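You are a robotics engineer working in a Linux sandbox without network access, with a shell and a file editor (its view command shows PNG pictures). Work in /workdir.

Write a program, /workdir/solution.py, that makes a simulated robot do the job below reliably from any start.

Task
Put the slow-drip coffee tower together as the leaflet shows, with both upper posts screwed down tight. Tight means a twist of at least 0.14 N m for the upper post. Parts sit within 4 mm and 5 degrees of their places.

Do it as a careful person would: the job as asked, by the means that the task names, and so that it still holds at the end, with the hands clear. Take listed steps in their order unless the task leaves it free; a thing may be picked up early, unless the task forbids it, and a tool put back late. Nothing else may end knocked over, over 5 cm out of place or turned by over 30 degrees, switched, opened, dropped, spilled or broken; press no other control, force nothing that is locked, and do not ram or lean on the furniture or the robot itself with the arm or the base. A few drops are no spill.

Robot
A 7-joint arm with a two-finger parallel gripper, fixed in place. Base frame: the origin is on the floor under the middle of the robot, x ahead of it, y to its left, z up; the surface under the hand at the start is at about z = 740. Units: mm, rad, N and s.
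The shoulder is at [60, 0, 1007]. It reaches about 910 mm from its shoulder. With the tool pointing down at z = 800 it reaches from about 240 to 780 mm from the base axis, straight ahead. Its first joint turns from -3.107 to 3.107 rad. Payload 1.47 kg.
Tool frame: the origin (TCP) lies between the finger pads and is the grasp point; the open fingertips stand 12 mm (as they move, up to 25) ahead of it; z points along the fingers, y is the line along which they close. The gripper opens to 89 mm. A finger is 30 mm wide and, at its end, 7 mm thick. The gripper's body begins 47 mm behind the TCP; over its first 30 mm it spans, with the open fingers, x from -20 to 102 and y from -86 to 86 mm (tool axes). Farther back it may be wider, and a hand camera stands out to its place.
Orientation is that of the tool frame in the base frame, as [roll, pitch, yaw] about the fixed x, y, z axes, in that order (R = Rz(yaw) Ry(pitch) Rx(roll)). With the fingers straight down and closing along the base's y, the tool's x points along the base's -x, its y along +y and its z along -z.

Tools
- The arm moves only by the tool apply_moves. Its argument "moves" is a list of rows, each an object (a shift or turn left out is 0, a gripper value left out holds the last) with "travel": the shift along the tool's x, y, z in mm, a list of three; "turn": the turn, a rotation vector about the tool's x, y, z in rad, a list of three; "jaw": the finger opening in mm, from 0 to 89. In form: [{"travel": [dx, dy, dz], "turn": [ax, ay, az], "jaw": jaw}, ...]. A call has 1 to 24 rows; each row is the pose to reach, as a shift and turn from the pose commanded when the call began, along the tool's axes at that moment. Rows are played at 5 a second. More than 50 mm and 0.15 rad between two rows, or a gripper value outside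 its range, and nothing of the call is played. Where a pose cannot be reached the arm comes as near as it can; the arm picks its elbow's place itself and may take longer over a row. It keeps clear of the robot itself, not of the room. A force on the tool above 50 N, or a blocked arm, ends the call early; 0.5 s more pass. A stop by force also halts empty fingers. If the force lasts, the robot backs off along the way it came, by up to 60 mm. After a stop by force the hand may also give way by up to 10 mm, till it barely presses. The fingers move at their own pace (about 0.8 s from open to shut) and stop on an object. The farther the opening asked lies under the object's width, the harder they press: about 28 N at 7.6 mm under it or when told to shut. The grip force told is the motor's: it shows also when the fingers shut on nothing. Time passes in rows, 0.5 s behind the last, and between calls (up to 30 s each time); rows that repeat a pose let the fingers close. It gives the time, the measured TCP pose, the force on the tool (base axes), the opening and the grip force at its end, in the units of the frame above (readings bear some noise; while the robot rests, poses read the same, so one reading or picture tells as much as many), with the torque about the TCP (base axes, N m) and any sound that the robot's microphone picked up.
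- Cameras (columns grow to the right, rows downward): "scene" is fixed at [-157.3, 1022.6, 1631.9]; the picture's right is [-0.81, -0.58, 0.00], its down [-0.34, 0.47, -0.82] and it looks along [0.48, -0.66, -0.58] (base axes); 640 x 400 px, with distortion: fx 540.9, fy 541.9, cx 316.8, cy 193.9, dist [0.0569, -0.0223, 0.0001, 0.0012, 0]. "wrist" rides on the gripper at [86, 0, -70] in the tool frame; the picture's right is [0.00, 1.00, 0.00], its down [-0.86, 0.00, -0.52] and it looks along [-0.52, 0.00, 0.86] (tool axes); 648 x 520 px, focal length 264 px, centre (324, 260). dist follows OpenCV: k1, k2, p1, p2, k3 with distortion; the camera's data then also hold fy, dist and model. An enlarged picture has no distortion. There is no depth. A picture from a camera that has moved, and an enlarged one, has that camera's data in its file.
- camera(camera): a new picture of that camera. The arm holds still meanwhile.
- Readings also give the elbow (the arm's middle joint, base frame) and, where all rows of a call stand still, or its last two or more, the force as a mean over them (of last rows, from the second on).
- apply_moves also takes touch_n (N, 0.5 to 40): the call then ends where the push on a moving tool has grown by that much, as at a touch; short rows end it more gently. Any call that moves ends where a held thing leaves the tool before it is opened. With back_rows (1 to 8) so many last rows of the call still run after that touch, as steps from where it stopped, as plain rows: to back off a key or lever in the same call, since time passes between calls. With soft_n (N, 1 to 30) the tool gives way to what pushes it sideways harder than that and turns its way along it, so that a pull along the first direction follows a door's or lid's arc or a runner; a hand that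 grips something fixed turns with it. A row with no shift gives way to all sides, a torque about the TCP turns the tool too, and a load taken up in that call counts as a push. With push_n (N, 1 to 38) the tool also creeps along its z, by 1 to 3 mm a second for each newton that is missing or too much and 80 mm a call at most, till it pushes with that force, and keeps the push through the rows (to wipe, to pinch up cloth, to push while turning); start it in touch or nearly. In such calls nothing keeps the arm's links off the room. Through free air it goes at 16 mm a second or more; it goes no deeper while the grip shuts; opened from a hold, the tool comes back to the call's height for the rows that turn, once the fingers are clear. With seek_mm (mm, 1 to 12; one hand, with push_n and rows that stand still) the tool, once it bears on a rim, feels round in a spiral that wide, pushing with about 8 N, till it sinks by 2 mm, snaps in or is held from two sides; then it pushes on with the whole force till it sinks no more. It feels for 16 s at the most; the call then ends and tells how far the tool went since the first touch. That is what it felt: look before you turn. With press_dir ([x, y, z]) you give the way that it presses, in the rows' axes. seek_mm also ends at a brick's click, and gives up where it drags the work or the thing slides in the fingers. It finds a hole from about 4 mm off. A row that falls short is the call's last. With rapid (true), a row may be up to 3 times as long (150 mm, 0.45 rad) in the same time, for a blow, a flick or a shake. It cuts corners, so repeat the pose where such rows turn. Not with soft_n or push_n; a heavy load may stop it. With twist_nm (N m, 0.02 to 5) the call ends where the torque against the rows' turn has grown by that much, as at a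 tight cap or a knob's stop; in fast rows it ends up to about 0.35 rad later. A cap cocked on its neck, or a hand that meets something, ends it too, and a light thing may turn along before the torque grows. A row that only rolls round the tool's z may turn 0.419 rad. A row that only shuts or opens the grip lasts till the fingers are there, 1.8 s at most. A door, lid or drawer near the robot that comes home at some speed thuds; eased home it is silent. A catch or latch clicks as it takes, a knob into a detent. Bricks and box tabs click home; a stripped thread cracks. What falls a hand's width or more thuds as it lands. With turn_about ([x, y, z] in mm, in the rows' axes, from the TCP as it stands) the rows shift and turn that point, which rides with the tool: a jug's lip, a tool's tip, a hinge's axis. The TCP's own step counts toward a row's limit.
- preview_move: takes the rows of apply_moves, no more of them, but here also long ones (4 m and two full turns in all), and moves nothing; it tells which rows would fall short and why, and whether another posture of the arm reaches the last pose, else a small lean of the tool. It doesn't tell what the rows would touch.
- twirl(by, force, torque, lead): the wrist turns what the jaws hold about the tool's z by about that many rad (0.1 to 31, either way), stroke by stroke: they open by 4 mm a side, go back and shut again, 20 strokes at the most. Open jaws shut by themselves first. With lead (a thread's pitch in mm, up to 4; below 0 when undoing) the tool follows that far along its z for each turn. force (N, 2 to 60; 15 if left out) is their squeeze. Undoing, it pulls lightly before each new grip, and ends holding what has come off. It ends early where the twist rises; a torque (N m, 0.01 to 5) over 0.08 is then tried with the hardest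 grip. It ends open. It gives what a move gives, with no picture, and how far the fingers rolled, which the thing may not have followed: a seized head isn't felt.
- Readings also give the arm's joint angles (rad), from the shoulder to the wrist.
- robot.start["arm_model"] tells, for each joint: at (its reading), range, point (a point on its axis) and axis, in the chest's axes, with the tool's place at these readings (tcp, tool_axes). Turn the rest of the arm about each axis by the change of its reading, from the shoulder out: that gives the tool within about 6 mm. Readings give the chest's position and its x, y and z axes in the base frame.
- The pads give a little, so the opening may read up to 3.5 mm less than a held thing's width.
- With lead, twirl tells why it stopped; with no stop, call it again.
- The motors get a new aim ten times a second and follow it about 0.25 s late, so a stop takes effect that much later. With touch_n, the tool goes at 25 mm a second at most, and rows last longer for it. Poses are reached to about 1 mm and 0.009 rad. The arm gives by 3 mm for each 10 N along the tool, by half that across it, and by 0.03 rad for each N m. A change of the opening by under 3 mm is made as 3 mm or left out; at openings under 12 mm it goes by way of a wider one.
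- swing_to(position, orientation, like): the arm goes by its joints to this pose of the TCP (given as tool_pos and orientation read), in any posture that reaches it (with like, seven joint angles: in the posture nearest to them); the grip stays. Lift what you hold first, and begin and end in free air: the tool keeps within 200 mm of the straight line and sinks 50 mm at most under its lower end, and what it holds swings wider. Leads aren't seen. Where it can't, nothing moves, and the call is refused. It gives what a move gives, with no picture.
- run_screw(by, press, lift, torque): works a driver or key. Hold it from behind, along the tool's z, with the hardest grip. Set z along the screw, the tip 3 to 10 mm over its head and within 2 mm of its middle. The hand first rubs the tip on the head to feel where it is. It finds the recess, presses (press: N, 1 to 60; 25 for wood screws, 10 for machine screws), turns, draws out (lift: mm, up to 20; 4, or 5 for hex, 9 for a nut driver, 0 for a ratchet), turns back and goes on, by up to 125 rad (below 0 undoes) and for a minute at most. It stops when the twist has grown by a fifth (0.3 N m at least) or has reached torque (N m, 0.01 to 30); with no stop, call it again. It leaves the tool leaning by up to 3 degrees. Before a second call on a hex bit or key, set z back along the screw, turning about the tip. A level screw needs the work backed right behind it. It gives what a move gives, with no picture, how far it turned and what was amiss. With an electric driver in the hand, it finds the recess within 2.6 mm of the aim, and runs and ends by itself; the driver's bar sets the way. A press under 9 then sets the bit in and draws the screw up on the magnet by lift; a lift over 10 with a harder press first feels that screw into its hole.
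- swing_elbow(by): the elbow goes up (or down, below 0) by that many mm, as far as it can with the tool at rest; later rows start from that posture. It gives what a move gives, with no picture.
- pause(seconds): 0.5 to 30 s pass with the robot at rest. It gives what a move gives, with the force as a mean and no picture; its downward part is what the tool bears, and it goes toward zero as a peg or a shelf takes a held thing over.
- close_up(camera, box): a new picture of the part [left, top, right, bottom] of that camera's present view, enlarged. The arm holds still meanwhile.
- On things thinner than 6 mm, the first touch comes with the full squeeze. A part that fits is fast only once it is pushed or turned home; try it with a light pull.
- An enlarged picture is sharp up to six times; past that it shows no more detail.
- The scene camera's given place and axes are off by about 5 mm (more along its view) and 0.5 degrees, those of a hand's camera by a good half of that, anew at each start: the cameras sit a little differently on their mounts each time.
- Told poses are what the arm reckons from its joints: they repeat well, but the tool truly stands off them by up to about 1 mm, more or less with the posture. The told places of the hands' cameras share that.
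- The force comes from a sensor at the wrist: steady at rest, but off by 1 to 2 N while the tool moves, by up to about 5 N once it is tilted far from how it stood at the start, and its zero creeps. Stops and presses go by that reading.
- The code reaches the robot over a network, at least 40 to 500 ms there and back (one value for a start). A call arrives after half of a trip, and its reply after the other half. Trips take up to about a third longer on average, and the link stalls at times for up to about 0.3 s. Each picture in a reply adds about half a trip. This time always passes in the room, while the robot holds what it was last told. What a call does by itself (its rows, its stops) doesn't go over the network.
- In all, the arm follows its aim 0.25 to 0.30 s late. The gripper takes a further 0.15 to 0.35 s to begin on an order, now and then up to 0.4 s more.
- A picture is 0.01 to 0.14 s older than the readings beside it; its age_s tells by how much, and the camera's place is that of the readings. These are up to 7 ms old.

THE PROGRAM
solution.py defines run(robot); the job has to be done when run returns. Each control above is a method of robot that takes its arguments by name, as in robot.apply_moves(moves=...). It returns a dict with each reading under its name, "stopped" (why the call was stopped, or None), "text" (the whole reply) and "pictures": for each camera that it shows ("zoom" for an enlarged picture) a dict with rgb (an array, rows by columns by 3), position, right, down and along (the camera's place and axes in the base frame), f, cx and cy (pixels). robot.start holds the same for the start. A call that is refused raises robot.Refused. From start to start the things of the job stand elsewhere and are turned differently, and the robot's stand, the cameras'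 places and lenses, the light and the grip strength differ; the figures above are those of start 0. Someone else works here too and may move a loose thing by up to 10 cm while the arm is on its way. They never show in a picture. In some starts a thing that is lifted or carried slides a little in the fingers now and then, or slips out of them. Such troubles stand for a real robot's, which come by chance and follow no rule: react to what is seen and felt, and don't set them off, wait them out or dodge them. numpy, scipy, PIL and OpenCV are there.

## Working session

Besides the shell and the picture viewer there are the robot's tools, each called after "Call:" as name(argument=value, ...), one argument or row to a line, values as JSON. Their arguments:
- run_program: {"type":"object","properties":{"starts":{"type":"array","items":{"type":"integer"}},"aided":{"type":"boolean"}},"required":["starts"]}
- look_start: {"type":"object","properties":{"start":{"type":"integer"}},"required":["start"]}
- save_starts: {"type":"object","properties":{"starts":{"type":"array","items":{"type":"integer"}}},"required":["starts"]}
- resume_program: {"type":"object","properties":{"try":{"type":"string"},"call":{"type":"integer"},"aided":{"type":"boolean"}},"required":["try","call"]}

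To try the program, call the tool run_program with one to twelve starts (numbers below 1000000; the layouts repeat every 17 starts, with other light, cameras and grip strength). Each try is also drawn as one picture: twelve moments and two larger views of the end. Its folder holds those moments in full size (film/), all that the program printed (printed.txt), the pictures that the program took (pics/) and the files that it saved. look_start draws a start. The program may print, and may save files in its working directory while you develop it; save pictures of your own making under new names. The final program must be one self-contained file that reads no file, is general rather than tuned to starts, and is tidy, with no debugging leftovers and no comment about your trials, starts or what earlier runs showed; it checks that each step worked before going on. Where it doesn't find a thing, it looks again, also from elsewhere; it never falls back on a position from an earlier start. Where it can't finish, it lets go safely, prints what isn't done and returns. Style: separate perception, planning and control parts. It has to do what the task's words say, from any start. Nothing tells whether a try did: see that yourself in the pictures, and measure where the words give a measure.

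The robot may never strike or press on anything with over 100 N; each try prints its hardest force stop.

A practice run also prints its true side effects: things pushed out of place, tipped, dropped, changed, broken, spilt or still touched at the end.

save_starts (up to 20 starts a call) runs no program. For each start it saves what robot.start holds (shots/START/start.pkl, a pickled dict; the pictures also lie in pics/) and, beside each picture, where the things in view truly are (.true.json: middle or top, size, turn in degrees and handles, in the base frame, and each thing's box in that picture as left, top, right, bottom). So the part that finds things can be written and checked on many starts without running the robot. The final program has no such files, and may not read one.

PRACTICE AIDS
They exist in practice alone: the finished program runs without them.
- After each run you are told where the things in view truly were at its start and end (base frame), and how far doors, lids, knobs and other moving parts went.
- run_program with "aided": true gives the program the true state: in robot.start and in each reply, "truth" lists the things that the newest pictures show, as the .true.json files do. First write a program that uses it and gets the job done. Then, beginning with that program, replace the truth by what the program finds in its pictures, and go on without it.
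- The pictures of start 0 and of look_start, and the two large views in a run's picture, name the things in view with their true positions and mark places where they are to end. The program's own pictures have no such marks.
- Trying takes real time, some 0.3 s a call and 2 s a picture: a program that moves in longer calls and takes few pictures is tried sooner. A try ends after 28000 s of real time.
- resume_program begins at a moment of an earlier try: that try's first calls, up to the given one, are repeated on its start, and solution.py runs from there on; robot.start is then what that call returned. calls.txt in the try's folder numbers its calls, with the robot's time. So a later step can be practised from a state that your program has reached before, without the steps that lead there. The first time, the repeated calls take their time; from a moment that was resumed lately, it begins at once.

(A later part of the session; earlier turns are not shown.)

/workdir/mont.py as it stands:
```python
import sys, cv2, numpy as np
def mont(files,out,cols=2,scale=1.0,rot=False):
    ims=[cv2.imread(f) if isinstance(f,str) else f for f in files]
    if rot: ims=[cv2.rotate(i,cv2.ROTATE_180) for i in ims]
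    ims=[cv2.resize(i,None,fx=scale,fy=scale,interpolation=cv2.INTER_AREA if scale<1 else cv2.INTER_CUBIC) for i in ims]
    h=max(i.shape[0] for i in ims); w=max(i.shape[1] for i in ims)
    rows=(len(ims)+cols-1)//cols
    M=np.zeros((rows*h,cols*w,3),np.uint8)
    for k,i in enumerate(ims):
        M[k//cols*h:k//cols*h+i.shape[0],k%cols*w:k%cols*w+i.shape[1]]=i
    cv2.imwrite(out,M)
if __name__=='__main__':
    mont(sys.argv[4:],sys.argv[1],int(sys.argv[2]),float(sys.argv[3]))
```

```bash
cd /workdir && cat src/3_vision.py src/4_scene.py
```

```text
# ======================================================================================
# Perception: pictures, and fitting shapes to them
# ======================================================================================

OPPONENTS = np.float32([[0, 1.5, 0], [1, -1.5, -1], [0, 0, 1]]) / 2    # light to brightness, redness, blueness
COLOURS = {                                                             # the ranges of those three, beside the table's
    "wood": [(-0.55, 0.5), (-0.17, 0.2), (-0.15, 0.1)], "glass": [(-0.5, 0.4), (-0.3, 0.1), (-0.15, 0.1)],
    "white": [(0.05, 2), (-0.45, -0.1), (0.13, 0.45)], "steel": [(-0.6, 2), (-0.45, -0.08), (0.14, 0.45)],
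    "slate": [(-2, -0.45), (-0.42, -0.1), (0.18, 0.45)], "grounds": [(-1.5, -0.35), (-0.15, 0.08), (0.06, 0.26)],
    "walnut": [(-1.5, -0.3), (0.03, 0.33), (-0.08, 0.2)], "teal": [(-2, 0.3), (-2, -0.33), (0, 0.6)],
    "brass": [(-2, 2), (-0.4, 0.7), (-2, -0.2)]}


@dataclass(eq=False)
class Thing:
    """Something that has been found, with how well the pictures bore it out."""

    kind: Kind
    frame: np.ndarray
    score: float = 0.0

    @property
    def middle(self):
        return apply(self.frame, self.kind.shape.middle)

    @property
    def axis(self):
        return self.frame[:3, 2]

    @property
    def points(self):
        return apply(self.frame, self.kind.shape.points)

    @property
    def pieces(self):
        return [apply(self.frame, piece[::3]) for piece in self.kind.shape.pieces]

    def distance(self, points):
        return self.kind.shape.distance(apply(inverse(self.frame), points))

    def hides(self, points, eye, glass_too=False):
        local, eye = apply(inverse(self.frame), points), apply(inverse(self.frame), eye)
        shape, hidden = self.kind.shape, np.zeros(len(points), bool)
        rays, offsets = unit(eye - local), shape.middle - local
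        passing = (np.linalg.norm(np.cross(offsets, rays), axis=1) < shape.radius) & (
            (offsets * rays).sum(1) > -shape.radius)
        if passing.any():
            hidden[passing] = shape.hides(local[passing], eye, glass_too)
        return hidden


def camera_pose(picture):
    left, _, right = np.linalg.svd(np.c_[picture["right"], picture["down"], picture["along"]])
    return pose(picture["position"], left @ right)


def sample(image, pixels):
    pixels = pixels.astype(np.float32)
    return cv2.remap(image, pixels[..., 0], pixels[..., 1], cv2.INTER_LINEAR, borderMode=cv2.BORDER_REPLICATE)


class Sight:
    """Where things fall in a picture of the hand camera, and which of them show."""

    def __init__(self, frame, focal, centre, size, tool, opening):
        self.focal, self.centre, self.size, self.tool, self.opening = focal, centre, size, tool, opening
        self.stand_at(frame)

    def stand_at(self, frame):
        self.frame, self.eye = frame, frame[:3, 3]
        self.unmasked = np.ones(self.size[::-1], np.uint8)
        for block in finger_blocks(self.opening) + body_blocks(self.opening)[:2]:
            self.paint_out(self.unmasked, apply(self.tool, lattice(*zip(block.low - 0.8, block.high + 0.8))))

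    def paint_out(self, image, points):
        cv2.fillConvexPoly(image, cv2.convexHull(self.project(points).astype(np.int32)), 0)

    def depth(self, points):
        return (points - self.eye) @ self.frame[:3, 2]

    def project(self, points):
        local = (points - self.eye) @ self.frame[:3, :3]
        return self.centre + self.focal * local[..., :2] / np.maximum(local[..., 2:], 5)

    def cells(self, pixels):
        """Row and column indices, kept inside the picture."""
        whole = np.clip(pixels + 0.5, 0, self.size - 1).astype(int)
        return whole[..., 1], whole[..., 0]

    def shows(self, points, others=()):
        pixels = self.project(points)
        shown = ((pixels > 4) & (pixels < self.size - 5)).all(-1) & (self.unmasked[self.cells(pixels)] > 0)
        for other in others:
            shown[shown] = ~other.hides(points[shown], self.eye)
        return shown

    def outline(self, thing, count, others=()):
        """About so many points on the thing's edges that should show: points, tangents and weights."""
        shape = thing.kind.shape
        step = max(8 * shape.radius / count, 2.5 * self.depth(thing.middle) / self.focal)
        points, tangents, weights = shape.edges(apply(inverse(thing.frame), self.eye), step)
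        points, tangents = apply(thing.frame, points), tangents @ thing.frame[:3, :3].T
        shown = self.shows(points, others)
        return points[shown], tangents[shown], weights[shown]


class View(Sight):
    """A picture from the hand camera; scale is its pixels per mm at the spot that it was aimed at."""

    def __init__(self, picture, mount, correction, opening, aim):
        self.told, self.aim, self.tints = camera_pose(picture), aim, {}
        self.light = cv2.GaussianBlur((picture["rgb"].astype(np.float32) + 20) ** 2, (0, 0), 0.8)
        super().__init__(self.told @ correction, picture["f"], np.array([picture["cx"], picture["cy"]]) - 0.5,
                         np.array(self.light.shape[1::-1]), self.told @ inverse(mount), opening)
        self.scale = self.focal / self.depth(aim)

    @cached_property
    def tones(self):
        return np.log(self.light) @ OPPONENTS

    def tint(self, colour, table_tone):
        """How much each pixel looks like that colour, from 0 to 1."""
        if colour not in self.tints:
            tones, (low, high) = self.tones - table_tone, np.float32(COLOURS[colour]).T
            tint = np.clip(np.minimum(tones - low, high - tones) / np.float32([0.2, 0.06, 0.06]) + 0.5, 0, 1).min(2)
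            if colour == "glass":
                redness, around = cv2.blur(np.minimum(tones[..., 1], 0.05), (5, 5)), int(75 * self.scale)
                dip = cv2.morphologyEx(redness, cv2.MORPH_BLACKHAT, np.ones((around, around), np.uint8))
                tint *= np.clip((dip - 0.02) / 0.06, 0, 1)
            self.tints = {colour: tint * self.unmasked}
        return self.tints[colour]

    @cached_property
    def grain(self):
        """The direction of the edges near each pixel as a complex number of twice its angle, up to 1 in size."""
        slope = (cv2.Sobel(self.tones, -1, 1, 0) + 1j * cv2.Sobel(self.tones, -1, 0, 1)) / 8
        moments = np.dstack([(slope ** 2).sum(2).real, (slope ** 2).sum(2).imag, (np.abs(slope) ** 2).sum(2)])
        along, across, energy = cv2.split(cv2.GaussianBlur(moments, (0, 0), max(1.0, 0.9 * self.scale)))
        return -(along + 1j * across) / (energy + 0.0004 / max(1.0, self.scale)) * self.unmasked

    def offsets(self, points, tangents, reach):
        """Seeks an edge within reach of each point: the way across, how far off in mm, and how sure that is."""
        if not len(points):
            return np.zeros((0, 3)), np.zeros(0), np.zeros(0)
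        across, pixels = unit(np.cross(tangents, points - self.eye)), self.project(points)
        along = unit(self.project(points + 0.1 * tangents) - pixels)
        normal = along[:, ::-1] * [1, -1]
        scale = ((self.project(points + 0.1 * across) - pixels) * normal).sum(1) / 0.1
        span = max(reach * np.median(np.abs(scale)), 2.0)
        steps = np.arange(-np.ceil(span) - 2, np.ceil(span) + 2.1, 0.5)
        line = pixels[:, None] + steps[:, None] * normal[:, None]
        light = sum(sample(self.light, line + beside * along[:, None]) for beside in (-2, 0, 2))
        tones = light / light.mean(1, keepdims=True) @ OPPONENTS
        slope, steps = np.linalg.norm(tones[:, 4:] - tones[:, :-4], axis=2), steps[3:-3]
        before, here, after = slope[:, :-2], slope[:, 1:-1], slope[:, 2:]
        sure = here ** 2 / (here ** 2 + 0.04 ** 2) * ((here > before) & (here >= after))
        best = np.arange(len(points)), (sure * here ** 0.25 * np.exp(-2 * (steps / span) ** 2)).argmax(1)
        between = (before - after)[best] / np.minimum((before - 2 * here + after)[best], -1e-9)
        return across, (steps[best[1]] + 0.25 * np.clip(between, -1, 1)) / scale, sure[best]


def robust_step(slopes, offsets, weights, reach, stiffness, strain):
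    """The change that best explains the offsets, against springs of the given stiffness and present strain."""
    change = np.zeros(len(strain))
    for _ in range(4):
        trust = weights / (1 + (3 * (offsets - slopes @ change) / reach) ** 2)
        change = np.linalg.solve((slopes.T * trust) @ slopes + stiffness,
                                 (slopes.T * trust) @ offsets - stiffness @ strain)
    return change


def leeway(shift=(20, 20, 20), turn=(0.5, 0.5, 0.5), axes=np.eye(3)):
    """The stiffness that holds a fit to its first guess, from how far it may shift and turn along these axes."""
    both = np.kron(np.eye(2), axes)
    return both @ np.diag(np.r_[shift, turn] ** -2.0) @ both.T


FREE = leeway()
STANDING = leeway(turn=(1e-4, 1e-4, 0.5))
SLIDING = leeway((20, 20, 0.02), (1e-4, 1e-4, 0.5))


def refine(guess, views, stiffness=FREE, others=(), reaches=(3, 2, 1.5, 1)):
    """Moves a thing until its edges lie on those in the pictures; its score is the share of them that then do."""
    thing = Thing(guess.kind, guess.frame)
    for reach in reaches:
        rows = []
        for view in views:
            points, tangents, weights = view.outline(thing, 120, others)
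            across, offsets, sure = view.offsets(points, tangents, reach)
            blur = max(0.35, 0.7 * view.depth(thing.middle) / view.focal)
            rows.append((np.c_[across, np.cross(points - thing.middle, across)], offsets, sure, weights,
                         np.full(len(points), blur)))
        slopes, offsets, sure, weights, blur = map(np.concatenate, zip(*rows))
        strain = np.r_[thing.middle - guess.middle, turn_of(thing.frame @ inverse(guess.frame))]
        change = robust_step(slopes, offsets, 0.1 * sure * weights / blur ** 2, reach, stiffness, strain)
        thing.frame = pose(thing.middle + change[:3], rotation(change[3:])) @ shifted(thing.frame, -thing.middle)
        close = np.exp(-0.5 * ((offsets - slopes @ change) / blur) ** 2)
        thing.score = float((weights * sure * close).sum() / (weights.sum() + 10))
    return thing


def sweep(guess, views, shifts, others=(), tints=None):
    """Tries a thing at all these shifts and gives the best; tints are the views' maps of its colour."""
    total, weight = np.zeros(len(shifts)), 5.0
    inside = guess.points[::max(1, len(guess.kind.shape.points) // 30)]
    for index, view in enumerate(views):
        points, tangents, weights = view.outline(guess, 40, others)
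        pixels = view.project(points)
        direction = unit(view.project(points + 0.1 * tangents) - pixels) @ [1, -1j]
        moves = (view.project(guess.middle + shifts) - view.project(guess.middle))[:, None]
        total += (view.grain[view.cells(pixels + moves)] @ (weights * direction ** 2).astype(np.complex64)).real
        if tints:
            total += 0.5 * weights.sum() * tints[index][view.cells(view.project(inside) + moves)].mean(1)
        weight += weights.sum()
    return Thing(guess.kind, shifted(guess.frame, shifts[total.argmax()]), total.max() / weight)


# ======================================================================================
# Perception: finding things on the table
# ======================================================================================

NOMINAL_TABLE = 740.0
NEIGHBOURS_HEIGHT = 125.0               # furniture beside the table is taken to rise so far above it
LEAFLET_SLOPE, LEAFLET_HEIGHT = 1.5, 260.0
FOUND, PLAINLY_FOUND = 0.40, 0.55       # scores of a fit
PLAN_CELL = 4.5
FLOOR_PLAN = PLAN_CELL * lattice(np.arange(-20, 240), np.arange(-170, 220), [0.0]).reshape(260, 390, 3)


def best_of(things):
    return max(things, key=lambda thing: thing.score)


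def disc(radius):
    return cv2.getStructuringElement(cv2.MORPH_ELLIPSE, (2 * round(radius) + 1,) * 2)


def all_round(tilt, step):
    """Rotations that tilt the z axis so far, in directions about a step apart."""
    count = max(1, int(np.ceil(2 * np.pi * np.sin(tilt) / step - 0.01)))
    return [axes_along(np.sin(tilt) * level(2 * np.pi * k / count) + np.cos(tilt) * UP) for k in range(count)]


def stood_up(thing, foot):
    """The thing set upright on the spot, with its foot at that height."""
    axes = np.eye(3) if thing.kind.round else rotation(heading(thing.frame[:3, 0]) * UP)
    offset = axes @ thing.kind.shape.middle
    return Thing(thing.kind, pose([*(thing.middle - offset)[:2], foot], axes))


def calibrate(base, views):
    """Finds how the camera sits on its mount, and the base's pose, from pictures of the base from all round."""
    base, correction = Thing(base.kind, base.frame), np.eye(4)
    for reach in (9, 6, 4, 3, 2, 1.5, 1, 1):
        rows = []
        for view in views:
            view.stand_at(view.told @ correction)
            points, tangents, weights = view.outline(base, 300)
            across, offsets, sure = view.offsets(points, tangents, reach)
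            rows.append((np.c_[across, np.cross(points - base.middle, across)[:, 2], -across @ view.frame[:3, :3],
                               np.cross(across, points - view.eye) @ view.frame[:3, :3]], offsets, sure * weights))
        slopes, offsets, weights = map(np.concatenate, zip(*rows))
        change = robust_step(slopes, offsets, weights, reach, 1e-3 * np.eye(10), np.zeros(10))
        base.frame = pose(base.frame[:3, 3] + change[:3], rotation(change[3] * UP) @ base.frame[:3, :3])
        correction = correction @ pose(change[4:7], rotation(change[7:]))
    for view in views:
        view.stand_at(view.told @ correction)
    return refine(base, views, STANDING, reaches=(1,)), correction


class Table:
    """The table top as the views show it, and the search for things on it."""

    def __init__(self, views):
        self.height = NOMINAL_TABLE
        ahead = FLOOR_PLAN[(np.abs(np.linalg.norm(FLOOR_PLAN, axis=2) - 550) < 130)] + self.height * UP
        tones = np.vstack([view.tones[view.cells(view.project(ahead[view.shows(ahead)]))] for view in views])
        self.tone = np.median(tones[tones[:, 0] > np.percentile(tones[:, 0], 90) - 0.4], 0)
        self.trace(views)

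    def plan_of(self, colour, views, height=0.0, area=None, others=()):
        """The colour's share in each cell of the floor plan at that height, and how many views show the cell."""
        area = np.ones(FLOOR_PLAN.shape[:2], bool) if area is None else area
        points = FLOOR_PLAN[area] + (self.height + height) * UP
        share, count = np.zeros((2, *area.shape), np.float32)
        for view in views:
            tint, shown = view.tint(colour, self.tone).copy(), view.shows(points)
            for other in others:
                for piece in other.pieces:
                    view.paint_out(tint, piece)
            share[area] += tint[view.cells(view.project(points))] * shown
            count[area] += shown
        return share / np.maximum(count, 1), count

    def trace(self, views):
        """Outlines the table top, and the leaflet that stands at its back."""
        wood = cv2.morphologyEx(np.uint8(self.plan_of("wood", views)[0] > 0.7), cv2.MORPH_OPEN, disc(2))
        outline = max(cv2.findContours(wood, cv2.RETR_EXTERNAL, cv2.CHAIN_APPROX_SIMPLE)[0], key=cv2.contourArea)
        hull = cv2.approxPolyDP(cv2.convexHull(outline), 1.0, True)
        self.top = cv2.fillConvexPoly(np.zeros_like(wood), hull, 1) > 0
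        corners = FLOOR_PLAN[hull[:, 0, 1], hull[:, 0, 0]]
        sides = np.roll(corners, -1, 0) - corners
        front = np.argmax(np.linalg.norm(sides, axis=1) / np.linalg.norm(corners + sides / 2, axis=1))
        self.back = unit(np.cross(sides[front], UP))
        self.back *= np.sign(self.back @ corners[front])
        robot = np.int32([[np.argmin(np.abs(FLOOR_PLAN[0, :, 1])) + k, 0] for k in (-60, 60)])[:, None]
        free = cv2.fillConvexPoly(np.zeros_like(wood), cv2.convexHull(np.vstack([hull, robot])), 1)
        self.surroundings = NEIGHBOURS_HEIGHT * (1.0 - cv2.dilate(free, disc(2)))
        paper = cv2.morphologyEx(np.uint8(self.plan_of("steel", views)[0] > 0.5), cv2.MORPH_CLOSE, disc(2))
        depth, side = FLOOR_PLAN @ self.back, FLOOR_PLAN @ np.cross(UP, self.back)
        for blob in cv2.findContours(paper, cv2.RETR_EXTERNAL, cv2.CHAIN_APPROX_NONE)[0]:
            cells = blob[:, 0, 1], blob[:, 0, 0]
            if np.ptp(side[cells]) > 100 and depth[cells].min() > corners[front] @ self.back + 250:
                ramp = np.clip(LEAFLET_SLOPE * (depth - depth[cells].min() + 6), 0, LEAFLET_HEIGHT)
                ramp *= (side > side[cells].min() - 15) & (side < side[cells].max() + 15)
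                self.surroundings = np.maximum(self.surroundings, ramp)

    def seeds(self, kind, views, area, others, count):
        """The likeliest spots for a thing of that kind, by its colour."""
        size = min(kind.shape.radius, 28 if kind.round else np.inf) / PLAN_CELL
        votes = np.zeros(area.shape, np.float32)
        for height in {kind.shape.middle[2] * kind.round + 5, 15}:
            share, seen = self.plan_of(kind.colour, views, height, area, others)
            votes = np.maximum(votes, cv2.GaussianBlur(share ** 2 * np.minimum(seen / 2, 1), (0, 0), 0.45 * size))
        peaks = (votes == cv2.dilate(votes, disc(0.6 * size))) & (votes > 0.02)
        return list(FLOOR_PLAN[peaks][np.argsort(-votes[peaks])[:count]])

    def search(self, kind, spot, views, attitudes, span, others):
        """The best fit near a spot, from first guesses in these attitudes."""
        step = max(2.5, 1.8 / np.mean([view.scale for view in views]), span / 12)
        tints, guesses = [view.tint(kind.colour, self.tone) for view in views], []
        for axes in attitudes:
            rests = kind.rests if axes[2, 2] > 0.999 else (0, 3.5, 7, 10, 14, 18)
            guess = Thing(kind, pose(axes=axes))
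            guess.frame = shifted(guess.frame, [*(spot - guess.middle)[:2], self.height - guess.points[:, 2].min()])
            shifts = lattice(spread(-span, span, step), spread(-span, span, step), rests)
            guesses.append(sweep(guess, views, shifts, others, tints))
        guesses.sort(key=lambda guess: -guess.score)
        fits = [refine(guess, views, FREE if kind.round else STANDING, others, (1.5 * step, step, 1.5, 1))
                for guess in guesses[:4] if guess.score > 0.8 * guesses[0].score]
        return best_of([self.settled(fit, views, others) for fit in fits])

    def settled(self, fit, views, others):
        """The fit, or the thing upright on what is under it where the pictures bear that out about as well."""
        options = [fit]
        for rest in fit.kind.rests:
            if fit.axis[2] > 0.97 and abs(fit.frame[2, 3] - self.height - rest) < 5:
                options.append(refine(stood_up(fit, self.height + rest), views, SLIDING, others, (2, 1)))
                options[-1].score += 0.04
        best = best_of(options)
        inside = best.points[::7]
        shares = np.concatenate([view.tint(fit.kind.colour, self.tone)[view.cells(view.project(inside))][
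            view.shows(inside, others)] for view in views] + [[0]])
        best.score *= min(1.0, 0.4 + 2 * shares.mean())
        return best

    def identify(self, kind, spot, views, others, span=None):
        """The thing of that kind near a spot, however it lies."""
        span = span or 8 + 0.22 * kind.shape.radius
        spot = np.r_[spot[:2], self.height + 20]
        others = [other for other in others if other.distance(spot) < 150]
        views = sorted(views, key=lambda view: np.linalg.norm(view.aim - spot) - 1e4 * view.shows(spot[None])[0])[:4]
        if not kind.round:
            yaws = np.arange(0, np.pi, 0.04)
            return self.search(kind, spot, views, [rotation(yaw * UP) for yaw in yaws], span, others)
        fits = []
        for tilts in ((0,), (15, 30), (45, 60, 75, 90, 105), (125, 150, 180)):
            attitudes = [axes for tilt in tilts for axes in all_round(np.radians(tilt), 0.27)]
            fits.append(self.search(kind, spot, views, attitudes, span, others))
            if fits[-1].score > PLAINLY_FOUND:
                break
        return best_of(fits)

    def find(self, kind, wanted, views, others, hints=()):
        """Up to so many things of that kind, apart from those that are known; the hints are tried first."""
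        found = []
        solid = [other for other in others if other.kind not in BOARDS]
        for spot in [*hints, *self.seeds(kind, views, self.top, solid, 2 * wanted + 4)]:
            if any(np.linalg.norm((thing.middle - spot)[:2]) < thing.kind.shape.radius / 2 for thing in found):
                continue
            fit = self.identify(kind, spot, views, others)
            clashes = any(np.mean(other.distance(fit.points) < -1) > 0.1 or
                          np.linalg.norm(other.middle - fit.middle) < 12 for other in others + found)
            if fit.score > FOUND and not clashes:
                found.append(fit)
            if sum(thing.score > PLAINLY_FOUND for thing in found) >= wanted:
                break
        return sorted(found, key=lambda thing: -thing.score)[:wanted]

    def board_under(self, shelf, views):
        """The parts board that a shelf lies on."""
        along = shelf.frame[:3, 0] * np.sign(shelf.frame[:3, 1] @ self.back)
        frame = pose([*shelf.frame[:2, 3], self.height], rotation(heading(along) * UP))
        return best_of([refine(Thing(kind, frame), views, SLIDING, [shelf]) for kind in BOARDS])
```

```bash
cd /workdir && cat src/5_planning.py src/6_control.py src/7_job.py debug.py dev.py
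```

```text
# ======================================================================================
# Planning: reach, room, grasps and routes
# ======================================================================================

STEP_SHIFT, STEP_TURN = 36.0, 0.125     # between two poses of a path
TIGHT, ROOMY = 1.5, 20.0                # the least clearance at a grasp or a seat, and on the way between them


def line(start, end, shift=STEP_SHIFT, turn=STEP_TURN):
    """Poses along the straight way from start to end, the start left out."""
    travel, twist = end[:3, 3] - start[:3, 3], turn_of(end @ inverse(start))
    count = max(1, int(np.ceil(max(np.linalg.norm(travel) / shift, np.linalg.norm(twist) / turn))))
    return [pose(start[:3, 3] + t * travel, rotation(t * twist) @ start[:3, :3]) for t in np.arange(1, count + 1) / count]


def backed_off(tool, distance):
    return shifted(tool, -distance * tool[:3, 2])


class Kinematics:
    """The arm's joints, with the elbow kept in the upright plane through the shoulder."""

    FREE_JOINTS = [0, 1, 3, 4, 5, 6]

    def __init__(self, start):
        model, chest = start["arm_model"], pose(start["chest position"], np.array(start["chest axes"]).T)
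        self.zero, self.home = np.array(model["at"]), tool_pose(start)
        self.pivots, self.axes = apply(chest, np.array(model["point"])), unit(model["axis"] @ chest[:3, :3].T)
        self.low, self.high = (np.array(model["range"]) + [0.2, -0.2]).T
        self.low[[1, 3]], self.high[3] = (-1.3, 0.7), 2.85
        self.shoulder = self.pivots[1]

    def forward(self, joints):
        """The tool's pose, and a point on each joint's axis with the direction of that axis."""
        frame, pivots, axes = np.eye(4), [], []
        for pivot, axis, angle in zip(self.pivots, self.axes, joints - self.zero):
            pivots.append(apply(frame, pivot))
            axes.append(frame[:3, :3] @ axis)
            turn = rotation(axis * angle)
            frame = frame @ pose(pivot - turn @ pivot, turn)
        return frame @ self.home, np.array(pivots), np.array(axes)

    def solve(self, tool, near=None):
        """Joint angles for a pose of the tool, or None if it is out of reach."""
        if near is None:
            near = np.array([heading(backed_off(tool, 200)[:3, 3] - self.shoulder), 0.1, 0, 1.6, 0, 1.3, 0])
            offset = inverse(self.forward(near)[0]) @ tool
            near[6] = np.arctan2(offset[1, 0] - offset[0, 1], offset[0, 0] + offset[1, 1])
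        joints = np.clip(near, self.low, self.high)
        for _ in range(25):
            reached, pivots, axes = self.forward(joints)
            error = np.r_[(tool - reached)[:3, 3] / 300, cv2.Rodrigues(tool[:3, :3] @ reached[:3, :3].T)[0][:, 0]]
            if np.abs(error).max() < 1e-3:
                return joints
            slopes = np.c_[np.cross(axes, reached[:3, 3] - pivots) / 300, axes][self.FREE_JOINTS]
            change = slopes @ np.linalg.solve(slopes.T @ slopes + 1e-3 * np.eye(6), error)
            joints[self.FREE_JOINTS] += change / max(1.0, 2 * np.abs(change).max())
            joints = np.clip(joints, self.low, self.high)
        return None

    def underside(self, joints):
        """Points under the forearm and the wrist."""
        elbow, _, wrist, flange = self.forward(joints)[1][3:]
        spine = np.vstack([np.linspace(elbow, wrist, 12), np.linspace(wrist, flange, 5)])
        return (spine[:, None] + np.vstack([circle(55, -30, 25)[0], circle(25, -62, 25)[0]])).reshape(-1, 3)


class Terrain:
    """The height of whatever is on and round the table, as seen from above."""

    CELL, MARGINS = PLAN_CELL / 3, (TIGHT, 3.0, 5.0, 8.0, 13.0, ROOMY)

    def __init__(self, table, things):
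        self.heights = np.kron(table.height + table.surroundings, np.ones((3, 3))).astype(np.float32)
        for points in (thing.points for thing in things):
            np.maximum.at(self.heights, self.cells(points), points[:, 2])
        self.heights = cv2.morphologyEx(self.heights, cv2.MORPH_CLOSE, np.ones((3, 3), np.uint8))
        self.grown, heights, done = {}, self.heights, 0
        for margin in self.MARGINS:
            heights = cv2.dilate(heights, disc(round(margin / self.CELL) - done))
            self.grown[margin], done = heights + margin, round(margin / self.CELL)

    def cells(self, points):
        whole = ((points[..., :2] - FLOOR_PLAN[0, 0, :2]) / self.CELL + 1.5).astype(int)
        whole = np.clip(whole, 0, np.array(self.heights.shape) - 1)
        return whole[..., 0], whole[..., 1]

    def room(self, points):
        """The widest of the margins that all these points keep, or 0."""
        cells, kept = self.cells(points), 0.0
        for margin in self.MARGINS:
            if (points[:, 2] < self.grown[margin][cells]).any():
                break
            kept = margin
        return kept


@dataclass(eq=False)
class Hold:
    """A way to have a part in the fingers."""

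    kind: Kind
    frame: np.ndarray       # the part's pose in the tool frame
    width: float
    cost: float = 0.0

    @cached_property
    def points(self):
        return apply(self.frame, self.kind.shape.points)

    @property
    def depth(self):
        """How far the hand has to back off for the fingers to be clear of the part."""
        return fingertip(self.width) - self.points[np.abs(self.points[:, 0]) < 30, 2].min() + 8

    def fits(self):
        """Whether the hand can slide onto the part, and touches it with the pads alone even if a little off."""
        def gap(opening, shift):
            return self.kind.shape.distance(apply(inverse(self.frame), hand_points(opening) + shift)).min()

        return (all(gap(self.width + 1.6, off * self.frame[:3, 2]) > 0.3 for off in (-2.2, 2.2))
                and all(gap(self.width + 6, -back * UP) > 1.7 for back in (0, 6, 12, 20)))


@cache
def holds(kind):
    """The ways to hold a kind of part, the best first: square, deep and in the middle of the pads."""
    found = []
    offsets = (0, -7, 7, -11, 11) if kind.round else (0, -25, 25, -50, 50, -75, 75)
    for (width, low, high), degrees, offset in product(kind.grips, range(-90, 91, 15), offsets):
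        pitch, tip = np.radians(degrees), fingertip(width)
        axes = rotation(pitch * Y) @ rotation(np.pi * Y)
        lowest = max(low, high - 30) if abs(degrees) < 50 else low
        for height, inset in product(spread(lowest + 3, high - 3, 12), (3.5, 7, 11, 17)):
            aside = offset * X if kind.round else axes @ (offset * X)
            hold = Hold(kind, pose(aside + (tip - inset) * UP - height * axes[:, 2], axes), width)
            strip = lattice([0] if kind.round else np.arange(-124, 125, 4), [0], np.arange(low + 0.25, high, 0.5))
            x, _, z = apply(hold.frame, strip).T
            on_pad = (np.abs(x) < 13.5) & (z < tip - 1.2) & (z > tip - 38)
            contact = 0.5 * on_pad.sum() * (1 if kind.round else 0.3)
            if contact >= 6.5:
                hold.cost = (1.2 * abs(pitch) + 14 / min(contact, 24) + abs(x[on_pad].mean()) / 15
                             + abs(offset) / 40 * (not kind.round) + 0.3 * (width != kind.grips[0][0]))
                found.append(hold)
    found.sort(key=lambda hold: hold.cost)
    distinct = []
    for hold in found:
        if not any(np.abs(hold.frame - other.frame)[:3, :3].max() < 0.01 and hold.width == other.width
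                   and np.linalg.norm((hold.frame - other.frame)[:3, 3]) < 1.8 for other in distinct) and hold.fits():
            distinct.append(hold)
    return distinct


@dataclass
class Stance:
    """A pose of the tool at a grasp or a seat, and how wide the fingers open there."""

    tool: np.ndarray
    opening: float
    cost: float


@dataclass
class Transfer:
    hold: Hold
    pick: Stance
    place: Stance

    @property
    def cost(self):
        return self.hold.cost + self.pick.cost + self.place.cost


class Planner:
    def __init__(self, kinematics):
        self.kinematics = kinematics

    def reaches(self, tool, terrain):
        joints = self.kinematics.solve(tool)
        return joints is not None and terrain.room(self.kinematics.underside(joints)) >= 8

    def stance(self, frame, hold, terrain, rise, limit=np.inf):
        """The best stance for a part with this pose and hold, from which the hand can also rise so far."""
        if hold.kind.round:
            frame = pose(frame[:3, 3], axes_along(frame[:3, 2]))
            spins = heading(frame[:3, 2]) + np.arange(24) * np.pi / 12
            attitudes = [turned(spin * UP) for spin in spins]
        else:
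            attitudes = [np.eye(4), turned(np.pi * UP)]
        options = []
        for attitude in attitudes:
            tool = frame @ attitude @ inverse(hold.frame)
            outward = unit((tool[:3, 3] - self.kinematics.shoulder) * [1, 1, 0])
            cost = 0.5 * (1 - tool[:3, 0] @ unit(outward + UP)) + (1 + tool[2, 2]) * (1.5 - outward @ tool[:3, 2])
            cost += abs(tool[2, 1])
            if tool[2, 2] < 0.05 and cost < limit:
                for gap, dearer in ((6, 0), (3.5, 0.6)):
                    hand = hand_points(hold.width, hold.width + 2 * gap)
                    room = terrain.room(apply(tool, hand[::9])) and terrain.room(apply(tool, hand))
                    room = room and min(room, terrain.room(apply(backed_off(tool, hold.depth), hand)))
                    if room:
                        options.append(Stance(tool, hold.width + 2 * gap, cost + dearer + 5 / room))
                    if room >= 8:
                        break
        for option in sorted(options, key=lambda option: option.cost):
            if option.cost < limit and all(self.reaches(tool, terrain) for tool in (
                    shifted(option.tool, rise * UP), option.tool, backed_off(option.tool, hold.depth))):
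                return option
        return None

    def transfer(self, part, seat, terrain):
        """The best way to take a part to its seat, or None."""
        best, least = None, np.inf
        for hold in holds(part.kind):
            pick = self.stance(part.frame, hold, terrain, 22, least - hold.cost - 0.4)
            place = pick and self.stance(seat, hold, terrain, part.kind.entry + 12, least - hold.cost - pick.cost)
            if place:
                best = Transfer(hold, pick, place)
                least = best.cost
        return best

    def climb(self, tool, body, terrain):
        """Poses straight above the tool, drawn in where the arm is too short, with their joint angles."""
        inward = unit((self.kinematics.shoulder - tool[:3, 3]) * [1, 1, 0])
        ladder, joints = [], None
        for _ in range(14):
            for draw in (0, 10, 22, 35):
                rung = shifted(tool, 25 * UP * bool(ladder) + draw * inward)
                joints = self.kinematics.solve(rung, ladder[-1][1] if ladder else None)
                if joints is not None and (not draw or not ladder or terrain.room(apply(rung, body)) >= 3):
                    break
            else:
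                return ladder
            tool = rung
            ladder.append((tool, joints))
        return ladder

    def route(self, start, goal, body, terrain):
        """The way up from the start, over all that is in the way and down to the goal, or None.

        Its legs are the rise, the crossing, the fall, and the last stretch down, where room is short.
        """
        up, down = self.climb(start, body, terrain), self.climb(goal, body, terrain)
        clear = [next((k for k, (tool, _) in enumerate(ladder) if terrain.room(apply(tool, body)) >= ROOMY), None)
                 for ladder in (up, down)]
        if None in clear:
            return None
        for height in np.arange(0, 400, 25) + min(up[clear[0]][0][2, 3], down[clear[1]][0][2, 3]):
            top = [max(first, sum(tool[2, 3] < height for tool, _ in ladder[:-1]))
                   for first, ladder in zip(clear, (up, down))]
            crossing = self.arc(up[top[0]][1], down[top[1]][1], body, terrain)
            if crossing:
                rise, fall = ([tool for tool, _ in ladder[:k + 1]] for ladder, k in zip((up, down), top))
                return rise[1:], crossing, fall[clear[1]:-1][::-1], fall[:clear[1]][::-1]
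        return None

    def arc(self, start, end, body, terrain):
        """The tool's poses as the joints turn evenly from start to end, or None if that way isn't clear."""
        poses = []
        for joints in np.linspace(start, end, 2 + int(np.abs(end - start) @ [40, 40, 0, 30, 12, 14, 9])):
            poses.append(self.kinematics.forward(joints)[0])
            if terrain.room(apply(poses[-1], body)) < ROOMY or terrain.room(self.kinematics.underside(joints)) < 8:
                return None
        return poses

    def aimed(self, eye, target, mount):
        """The tool's pose that puts the camera at the eye, with the target in view ahead of the fingers."""
        outward = level(heading(eye - self.kinematics.shoulder))
        side, ray = np.cross(UP, outward), unit(target - eye)
        ray = unit(ray - 0.7 * (ray @ side) * side)
        across = unit(np.cross(ray, outward))
        axes = np.c_[np.cross(across, ray), across, ray] @ rotation(0.24 * Y)
        return pose(eye - axes @ mount[:3, 3], axes)

    def vantage(self, target, bearing, distance, mount, terrain, others):
        """A pose for a slanting look at the target from about that bearing (0 is from beyond it), or None."""
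        options, probes = [], target + np.vstack([circle(14, 0, 10)[0], 8 * UP])
        for turn, slant, farther in product(np.arange(-4, 5) * 0.35, (0.62, 0.4, 0.2), (0, 60, 130, 220)):
            away = level(heading(target - self.kinematics.shoulder) + bearing + turn)
            eye = target + (distance + farther) * (np.sin(slant) * away + np.cos(slant) * UP)
            options.append((abs(turn) + 3 * (0.62 - slant) + farther / 150, eye))
        best, least = None, np.inf
        for cost, eye in sorted(options, key=lambda option: option[0]):
            if cost < least:
                cost += 3 * np.mean(np.any([other.hides(probes, eye) for other in others], 0))
                tool = self.aimed(eye, target, mount)
                if cost < least and terrain.room(apply(tool, hand_points(WIDEST_OPENING))) >= ROOMY \
                        and self.reaches(tool, terrain):
                    best, least = tool, cost
        return best

    def lookout(self, tool, hold, support, sight_from, terrain, others):
        """A pose near the seat, turned as for seating the held part, from which the camera sees its support."""
        body, options = np.vstack([hand_points(hold.width), hold.points]), []
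        asides = [np.zeros(3)] + [far * level(heading(tool[:3, 1]) + k * np.pi / 4) for far in (45, 90) for k in range(8)]
        for aside, rise in product(asides, (50, 90, 140)):
            candidate = shifted(tool, aside + (hold.kind.entry + rise) * UP)
            if terrain.room(apply(candidate, body)) >= ROOMY:
< truncated lines 301-304 >
...np.linalg.norm(aside) / 900 - rise / 900), candidate))
        options.sort(key=lambda option: -option[0])
        return next((candidate for _, candidate in options if self.reaches(candidate, terrain)), None)


# ======================================================================================
# Control
# ======================================================================================

class Trouble(Exception):
    """Something has not gone as planned."""


class Arm:
    """The robot's moves and the hand's readings."""

    def __init__(self, robot):
        self.robot = robot
        self.note(robot.start)

    def note(self, reply):
        self.tool, self.joints = tool_pose(reply), np.array(reply["joint angles"])
        self.opening, self.force = reply["opening"], np.array(reply["wrist_force"])
        return reply

    def play(self, poses, **options):
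        """Plays the poses as rows; gives why they were stopped, if they were."""
        for first in range(0, len(poses), 24):
            steps = [inverse(self.tool) @ target for target in poses[first:first + 24]]
            rows = [{"travel": step[:3, 3].tolist(), "turn": turn_of(step).tolist()} for step in steps]
            stopped = self.note(self.robot.apply_moves(moves=rows, **options))["stopped"]
            if stopped:
                return stopped
        return None

    def off_by(self, target):
        """How far the hand is from a pose, at its worst within a finger's length."""
        error = inverse(self.tool) @ target
        return np.linalg.norm(error[:3, 3]) + 60 * np.linalg.norm(turn_of(error))

    def follow(self, path):
        """Goes along a path through free air, easing in and out."""
        if not path:
            return
        fine = [tool for a, b in zip([self.tool] + path, path) for tool in line(a, b, STEP_SHIFT / 8, STEP_TURN / 8)]
        rows = [fine[k] for k in range(min(3, len(fine) - 1), len(fine) - 3, 8)] + fine[-3:-2] + fine[-1:]
        stopped = self.play(rows)
        if stopped or self.off_by(path[-1]) > 15:
            raise Trouble(f"a move fell short ({stopped})")

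    def settle(self, target, within=0.45):
        """Makes the last small corrections to a pose."""
        for _ in range(3):
            if self.off_by(target) > within and self.play(line(self.tool, target, 8, 0.04)):
                raise Trouble("the hand met something")

    def feel(self, path, step=5.0, touch=6.0):
        """Goes slowly along a path; tells whether a touch stopped it."""
        rows = [tool for a, b in zip([self.tool] + path, path) for tool in line(a, b, step, 0.04)]
        return self.play(rows, touch_n=touch) is not None

    def jaw(self, opening):
        self.note(self.robot.apply_moves(moves=[{"jaw": float(opening)}]))

    def swing(self, tool, joints):
        angles = Rotation.from_matrix(tool[:3, :3]).as_euler("xyz")
        self.note(self.robot.swing_to(position=tool[:3, 3].tolist(), orientation=angles.tolist(), like=joints.tolist()))

    def raise_elbow(self):
        if abs(self.joints[2]) > 0.5:
            self.note(self.robot.swing_elbow(by=200.0))

    def twirl(self, **arguments):
        return self.note(self.robot.twirl(**arguments))


class Camera:
    """The hand camera."""

    def __init__(self, robot, arm):
        self.robot, self.arm, self.correction = robot, arm, np.eye(4)
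        picture = robot.start["pictures"]["wrist"]
        self.mount = inverse(arm.tool) @ camera_pose(picture)
        self.focal, self.centre = picture["f"], np.array([picture["cx"], picture["cy"]])
        self.size = np.array(picture["rgb"].shape[1::-1])

    def sight_from(self, tool):
        return Sight(tool @ self.mount @ self.correction, self.focal, self.centre, self.size, tool, self.arm.opening)

    def whole(self, aim):
        picture = self.robot.camera(camera="wrist")["pictures"]["wrist"]
        return View(picture, self.mount, self.correction, self.arm.opening, aim)

    def close_up(self, points, border):
        """An enlarged picture of these points and so many mm round them."""
        sight, aim = self.sight_from(self.arm.tool), points.mean(0)
        pixels, border = sight.project(points), border * self.focal / max(sight.depth(aim), 30)
        low, high = (np.clip(corner, 0, self.size) for corner in (pixels.min(0) - border, pixels.max(0) + border))
        extent = self.size * np.clip(((high - low) / self.size).max(), 0.2, 1)
        corner = np.clip((low + high - extent) / 2, 0, self.size - extent)
        picture = self.robot.close_up(camera="wrist", box=[*corner.tolist(), *(corner + extent).tolist()])
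        return View(picture["pictures"]["zoom"], self.mount, self.correction, self.arm.opening, aim)


# ======================================================================================
# The job
# ======================================================================================

class Job:
    def __init__(self, robot):
        self.arm = Arm(robot)
        self.camera, self.kinematics = Camera(robot, self.arm), Kinematics(robot.start)
        self.planner = Planner(self.kinematics)
        self.table, self.base, self.hold = None, None, None
        self.boards, self.loose, self.placed = [], [], {}

    # ---- what is where

    def things(self, *but):
        return [thing for thing in (self.base, *self.boards, *self.loose, *self.placed.values())
                if thing is not None and thing not in but]

    def near(self, thing, *but):
        return [other for other in self.things(thing, *but) if other.distance(thing.middle) < 130 + thing.kind.shape.radius]

    def terrain(self, *but):
        return Terrain(self.table, self.things(*but))

    def go(self, goal):
        """Takes the hand, with what it holds, over everything in the way to a pose."""
        body = hand_points(round(self.arm.opening))
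        if self.hold:
            body = np.vstack([body, self.hold.points])
        route = self.planner.route(self.arm.tool, goal, body, self.terrain())
        if route is None:
            raise Trouble("there is no clear way for the hand")
        rise, crossing, fall, last = route
        self.arm.follow(rise)
        self.arm.follow(crossing)
        self.arm.raise_elbow()
        self.arm.follow(fall)
        if last and self.arm.feel(last):
            raise Trouble("the hand met something on its way down")

    def look_round(self, points, bearings, distance, border, *but):
        """Pictures of these points from several sides."""
        views, target = [], (points.min(0) + points.max(0)) / 2
        others = [other for other in self.things(*but) if 0 < other.distance(target) < 200]
        if (self.arm.tool[:3, 3] - target) @ np.cross(UP, target) < 0:
            bearings = bearings[::-1]
        for bearing in bearings:
            tool = self.planner.vantage(target, bearing, distance, self.camera.mount, self.terrain(), others)
            if tool is not None:
                self.go(tool)
                views.append(self.camera.close_up(points, border))
        return views

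    def overview(self, headings):
        """Whole pictures from high above."""
        views = []
        for angle in np.radians(headings):
            spot = self.kinematics.shoulder * [1, 1, 0] + NOMINAL_TABLE * UP
            target = spot + 540 * level(angle)
            tool = self.planner.aimed(spot + 440 * level(angle) + 540 * UP, target, self.camera.mount)
            if views:
                self.arm.follow([tool])
            else:
                self.arm.swing(tool, self.kinematics.solve(tool))
            views.append(self.camera.whole(target))
        return views

    def get_bearings(self):
        """Finds the table, the base and the boards, and calibrates the camera on the base."""
        wide = self.overview((-25, 0, 25, 50, 75))
        self.table = Table(wide)
        self.base = self.table.find(BASE, 1, wide, [])[0]
        views = []
        outward = heading(self.base.middle)
        for spin in (-2.2, -0.75, 0.75, 2.2):
            axes = rotation((outward + spin) * UP) @ rotation(np.pi * X)
            self.go(pose(self.base.frame[:3, 3] + 235 * UP, axes))
            views.append(self.camera.close_up(self.base.points, 12))
        views += self.look_round(self.base.points, (1.5, np.pi, -1.5), 270, 12)
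        self.base, self.camera.correction = calibrate(self.base, views + wide)
        self.table.height = self.base.frame[2, 3]
        self.table.trace(wide)
        shelves = self.table.find(SHELF, 2, wide, [self.base])
        self.boards = [self.table.board_under(shelf, wide) for shelf in shelves]
        self.boards.sort(key=lambda board: heading(board.middle))
        self.loose = shelves

    def survey(self):
        """Looks over the whole work area and finds every part that is still to be placed."""
        views = []
        for zone in (self.boards[0], self.base, self.boards[-1]):
            area = circle(215, self.table.height + 15, 50)[0] + zone.middle * [1, 1, 0] - 15 * self.table.back
            views += self.look_round(area, (1.15, 2.45, -2.45, -1.15), 440, 0, *self.things())
        self.identify_all(views)

    def identify_all(self, views):
        self.boards = [refine(board, views, SLIDING, self.near(board)) for board in self.boards]
        known, self.loose = self.loose, []
        for kind in PARTS:
            wanted = 2 - sum(step.kind is kind for step in self.placed)
            hints = [thing.middle for thing in known if thing.kind is kind]
            if kind is POST and not hints:
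                hints = [apply(board.frame, np.array([BOARDS[board.kind] * PEG[0], PEG[1], 0])) for board in self.boards]
            if wanted:
                self.loose += self.table.find(kind, wanted, views, self.things(), hints)


def run(robot):
    job = Job(robot)
    job.get_bearings()
    job.survey()


# ---- development hooks
import pickle, time, traceback, os
np.set_printoptions(precision=2, suppress=True, linewidth=170)
LOG = open("log.txt", "w"); SHOTS = []; JOB = []
def log(*a):
    print(f"[{JOB[0].arm.time if JOB else 0:.0f} {time.process_time():.0f}]", *a, file=LOG, flush=True)
def wrap(cls, name):
    def deco(f):
        orig = getattr(cls, name)
        setattr(cls, name, lambda *a, **k: f(orig, *a, **k))
    return deco
@wrap(Job, "__init__")
def _(orig, self, robot):
    orig(self, robot); JOB.append(self)
@wrap(Arm, "note")
def _(orig, self, reply):
    self.time = reply["time_s"]; self.reply = reply
    if reply["stopped"] or "hear" in reply["text"] or "sound" in reply: log("  stop:", reply["stopped"], reply["wrist_force"], reply.get("sound"))
    return orig(self, reply)
@wrap(View, "__init__")
def _(orig, self, picture, mount, correction, opening, aim):
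    orig(self, picture, mount, correction, opening, aim); self.number = len(SHOTS)
    SHOTS.append({**{k: v for k, v in picture.items() if k != "rgb"}, "mount": mount, "opening": opening, "aim": aim, "q": JOB[0].arm.joints})
@wrap(Arm, "raise_elbow")
def _(orig, self):
    q, t, t0 = self.joints, self.tool, self.time; orig(self)
    if self.time > t0: log("  elbow", q, self.joints, round(self.off_by(t), 1), round(self.time - t0, 1))
def brief(t): return f"{t.kind.name} {t.middle.round(1)} tilt {np.degrees(angle_between(t.axis, UP)):.1f} score {t.score:.2f}"
def pack(t): return (t.kind.name, BOARDS.get(t.kind, 0), t.frame, t.score)
def dump(name):
    j = JOB[0]
    pickle.dump(dict(shots=SHOTS, correction=j.camera.correction, table=j.table.__dict__, base=pack(j.base), boards=[pack(t) for t in j.boards], loose=[pack(t) for t in j.loose],
                     placed=[(s.kind.name, s.along, s.height, pack(t)) for s, t in j.placed.items()], start={k: v for k, v in j.arm.robot.start.items() if k != "pictures"}), open(name, "wb"))
@wrap(Job, "identify_all")
def _(orig, self, views):
    orig(self, views); log("survey", [v.number for v in views], "base", self.base.frame[:3, 3], "mount", self.camera.correction[:3, 3])
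    for t in self.things(): log("   ", brief(t))
    if not os.path.exists("survey.pkl"): dump("survey.pkl")
_run = run
def run(robot):
    try: _run(robot)
    except Exception: log(traceback.format_exc()); print(traceback.format_exc()[-300:])
    finally: dump("end.pkl"); log("end")
import glob, pickle, json, time, sys, os
os.environ.setdefault('OPENBLAS_NUM_THREADS','1')
for _f in sorted(glob.glob('/workdir/src/[0-9]_*.py')): exec(compile(open(_f).read(),_f,'exec'))
from mont import mont
np.set_printoptions(precision=2,suppress=True,linewidth=170)
_a=np.arcsin(0.5172); MOUNT=pose([85.65,0,-70.35],np.c_[[0,1,0],[-np.cos(_a),0,-np.sin(_a)],[-np.sin(_a),0,np.cos(_a)]])
def mkview(p,M=np.eye(4),dist=400):
    v=View(p,MOUNT,M,p.get('opening',88.7),p['aim'] if 'aim' in p else np.array(p['position'])+dist*np.array(p['along'])); v.rgb=p['rgb']; return v
def load(s):
    V,T,S=pickle.load(open(f'/workdir/data/v{s}.pkl','rb')); return dict(V),T,S
def geo(name):
    p=json.load(open(f'/workdir/geo/{name}.json')); p['rgb']=cv2.imread(f'/workdir/geo/{name}.png')[...,::-1]; return p
def overlay(view,things,scale=1,others=(),masked=True,dot=10):
    im=cv2.resize(view.rgb[...,::-1],None,fx=scale,fy=scale,interpolation=cv2.INTER_CUBIC)
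    for t in things:
        P,_,w=view.outline(t,150 if t.kind.round else 300,others)
        for (u,v),ww in zip((view.project(P)+0.5)*scale-0.5,w): cv2.circle(im,(int(u*16),int(v*16)),dot,(0,255,0) if ww>.9 else (255,0,255),-1,cv2.LINE_AA,4)
    return im
def crop(view,thing,size=300,margin=1.25,**k):
    c=view.project(thing.middle); r=thing.kind.shape.radius*margin*view.focal/view.depth(thing.middle); s=size/2/r
    im=overlay(view,[thing],s,**k) if s<4 else overlay(view,[thing],4,**k); s=min(s,4)
    im=cv2.getRectSubPix(im,(int(2*r*s),)*2,tuple(float(x) for x in (c+.5)*s-.5)); return cv2.resize(im,(size,size))
KINDS={'tower base':BASE,'drip server':SERVER,'server funnel':FUNNEL,'grounds cylinder':CYLINDER,'drip spreader':SPREADER,'drip valve':VALVE,'water globe':GLOBE,'globe lid':LID,'post finial':FINIAL,'tower shelf':SHELF}
BYNAME={k.name:k for k in PARTS+(BASE,STAND)}
def unpack(p): return Thing([k for k,h in BOARDS.items() if h==p[1]][0] if p[0]=='board' else BYNAME[p[0]],p[2],p[3])
class Run:
    def __init__(s,d,name='end'):
        s.d=d=glob.glob(f'/workdir/runs/*{d}')[-1]; s.__dict__.update(pickle.load(open(f'{d}/{name}.pkl','rb')))
        s.files=sorted((f for f in glob.glob(d+'/pics/*.png') if not os.path.basename(f).startswith('000')),key=lambda f:int(os.path.basename(f).split('_')[0]))
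        t=Table.__new__(Table); t.__dict__.update(s.table); s.table=t
        s.base=unpack(s.base); s.boards=[unpack(p) for p in s.boards]; s.loose=[unpack(p) for p in s.loose]; s.placed=[unpack(p[3]) for p in s.placed]
    def view(s,n,M=None):
        p=dict(s.shots[n]); p['rgb']=cv2.imread(s.files[n])[...,::-1]
        v=View(p,p['mount'],s.correction if M is None else M,p['opening'],p['aim']); v.rgb=p['rgb']; return v
```

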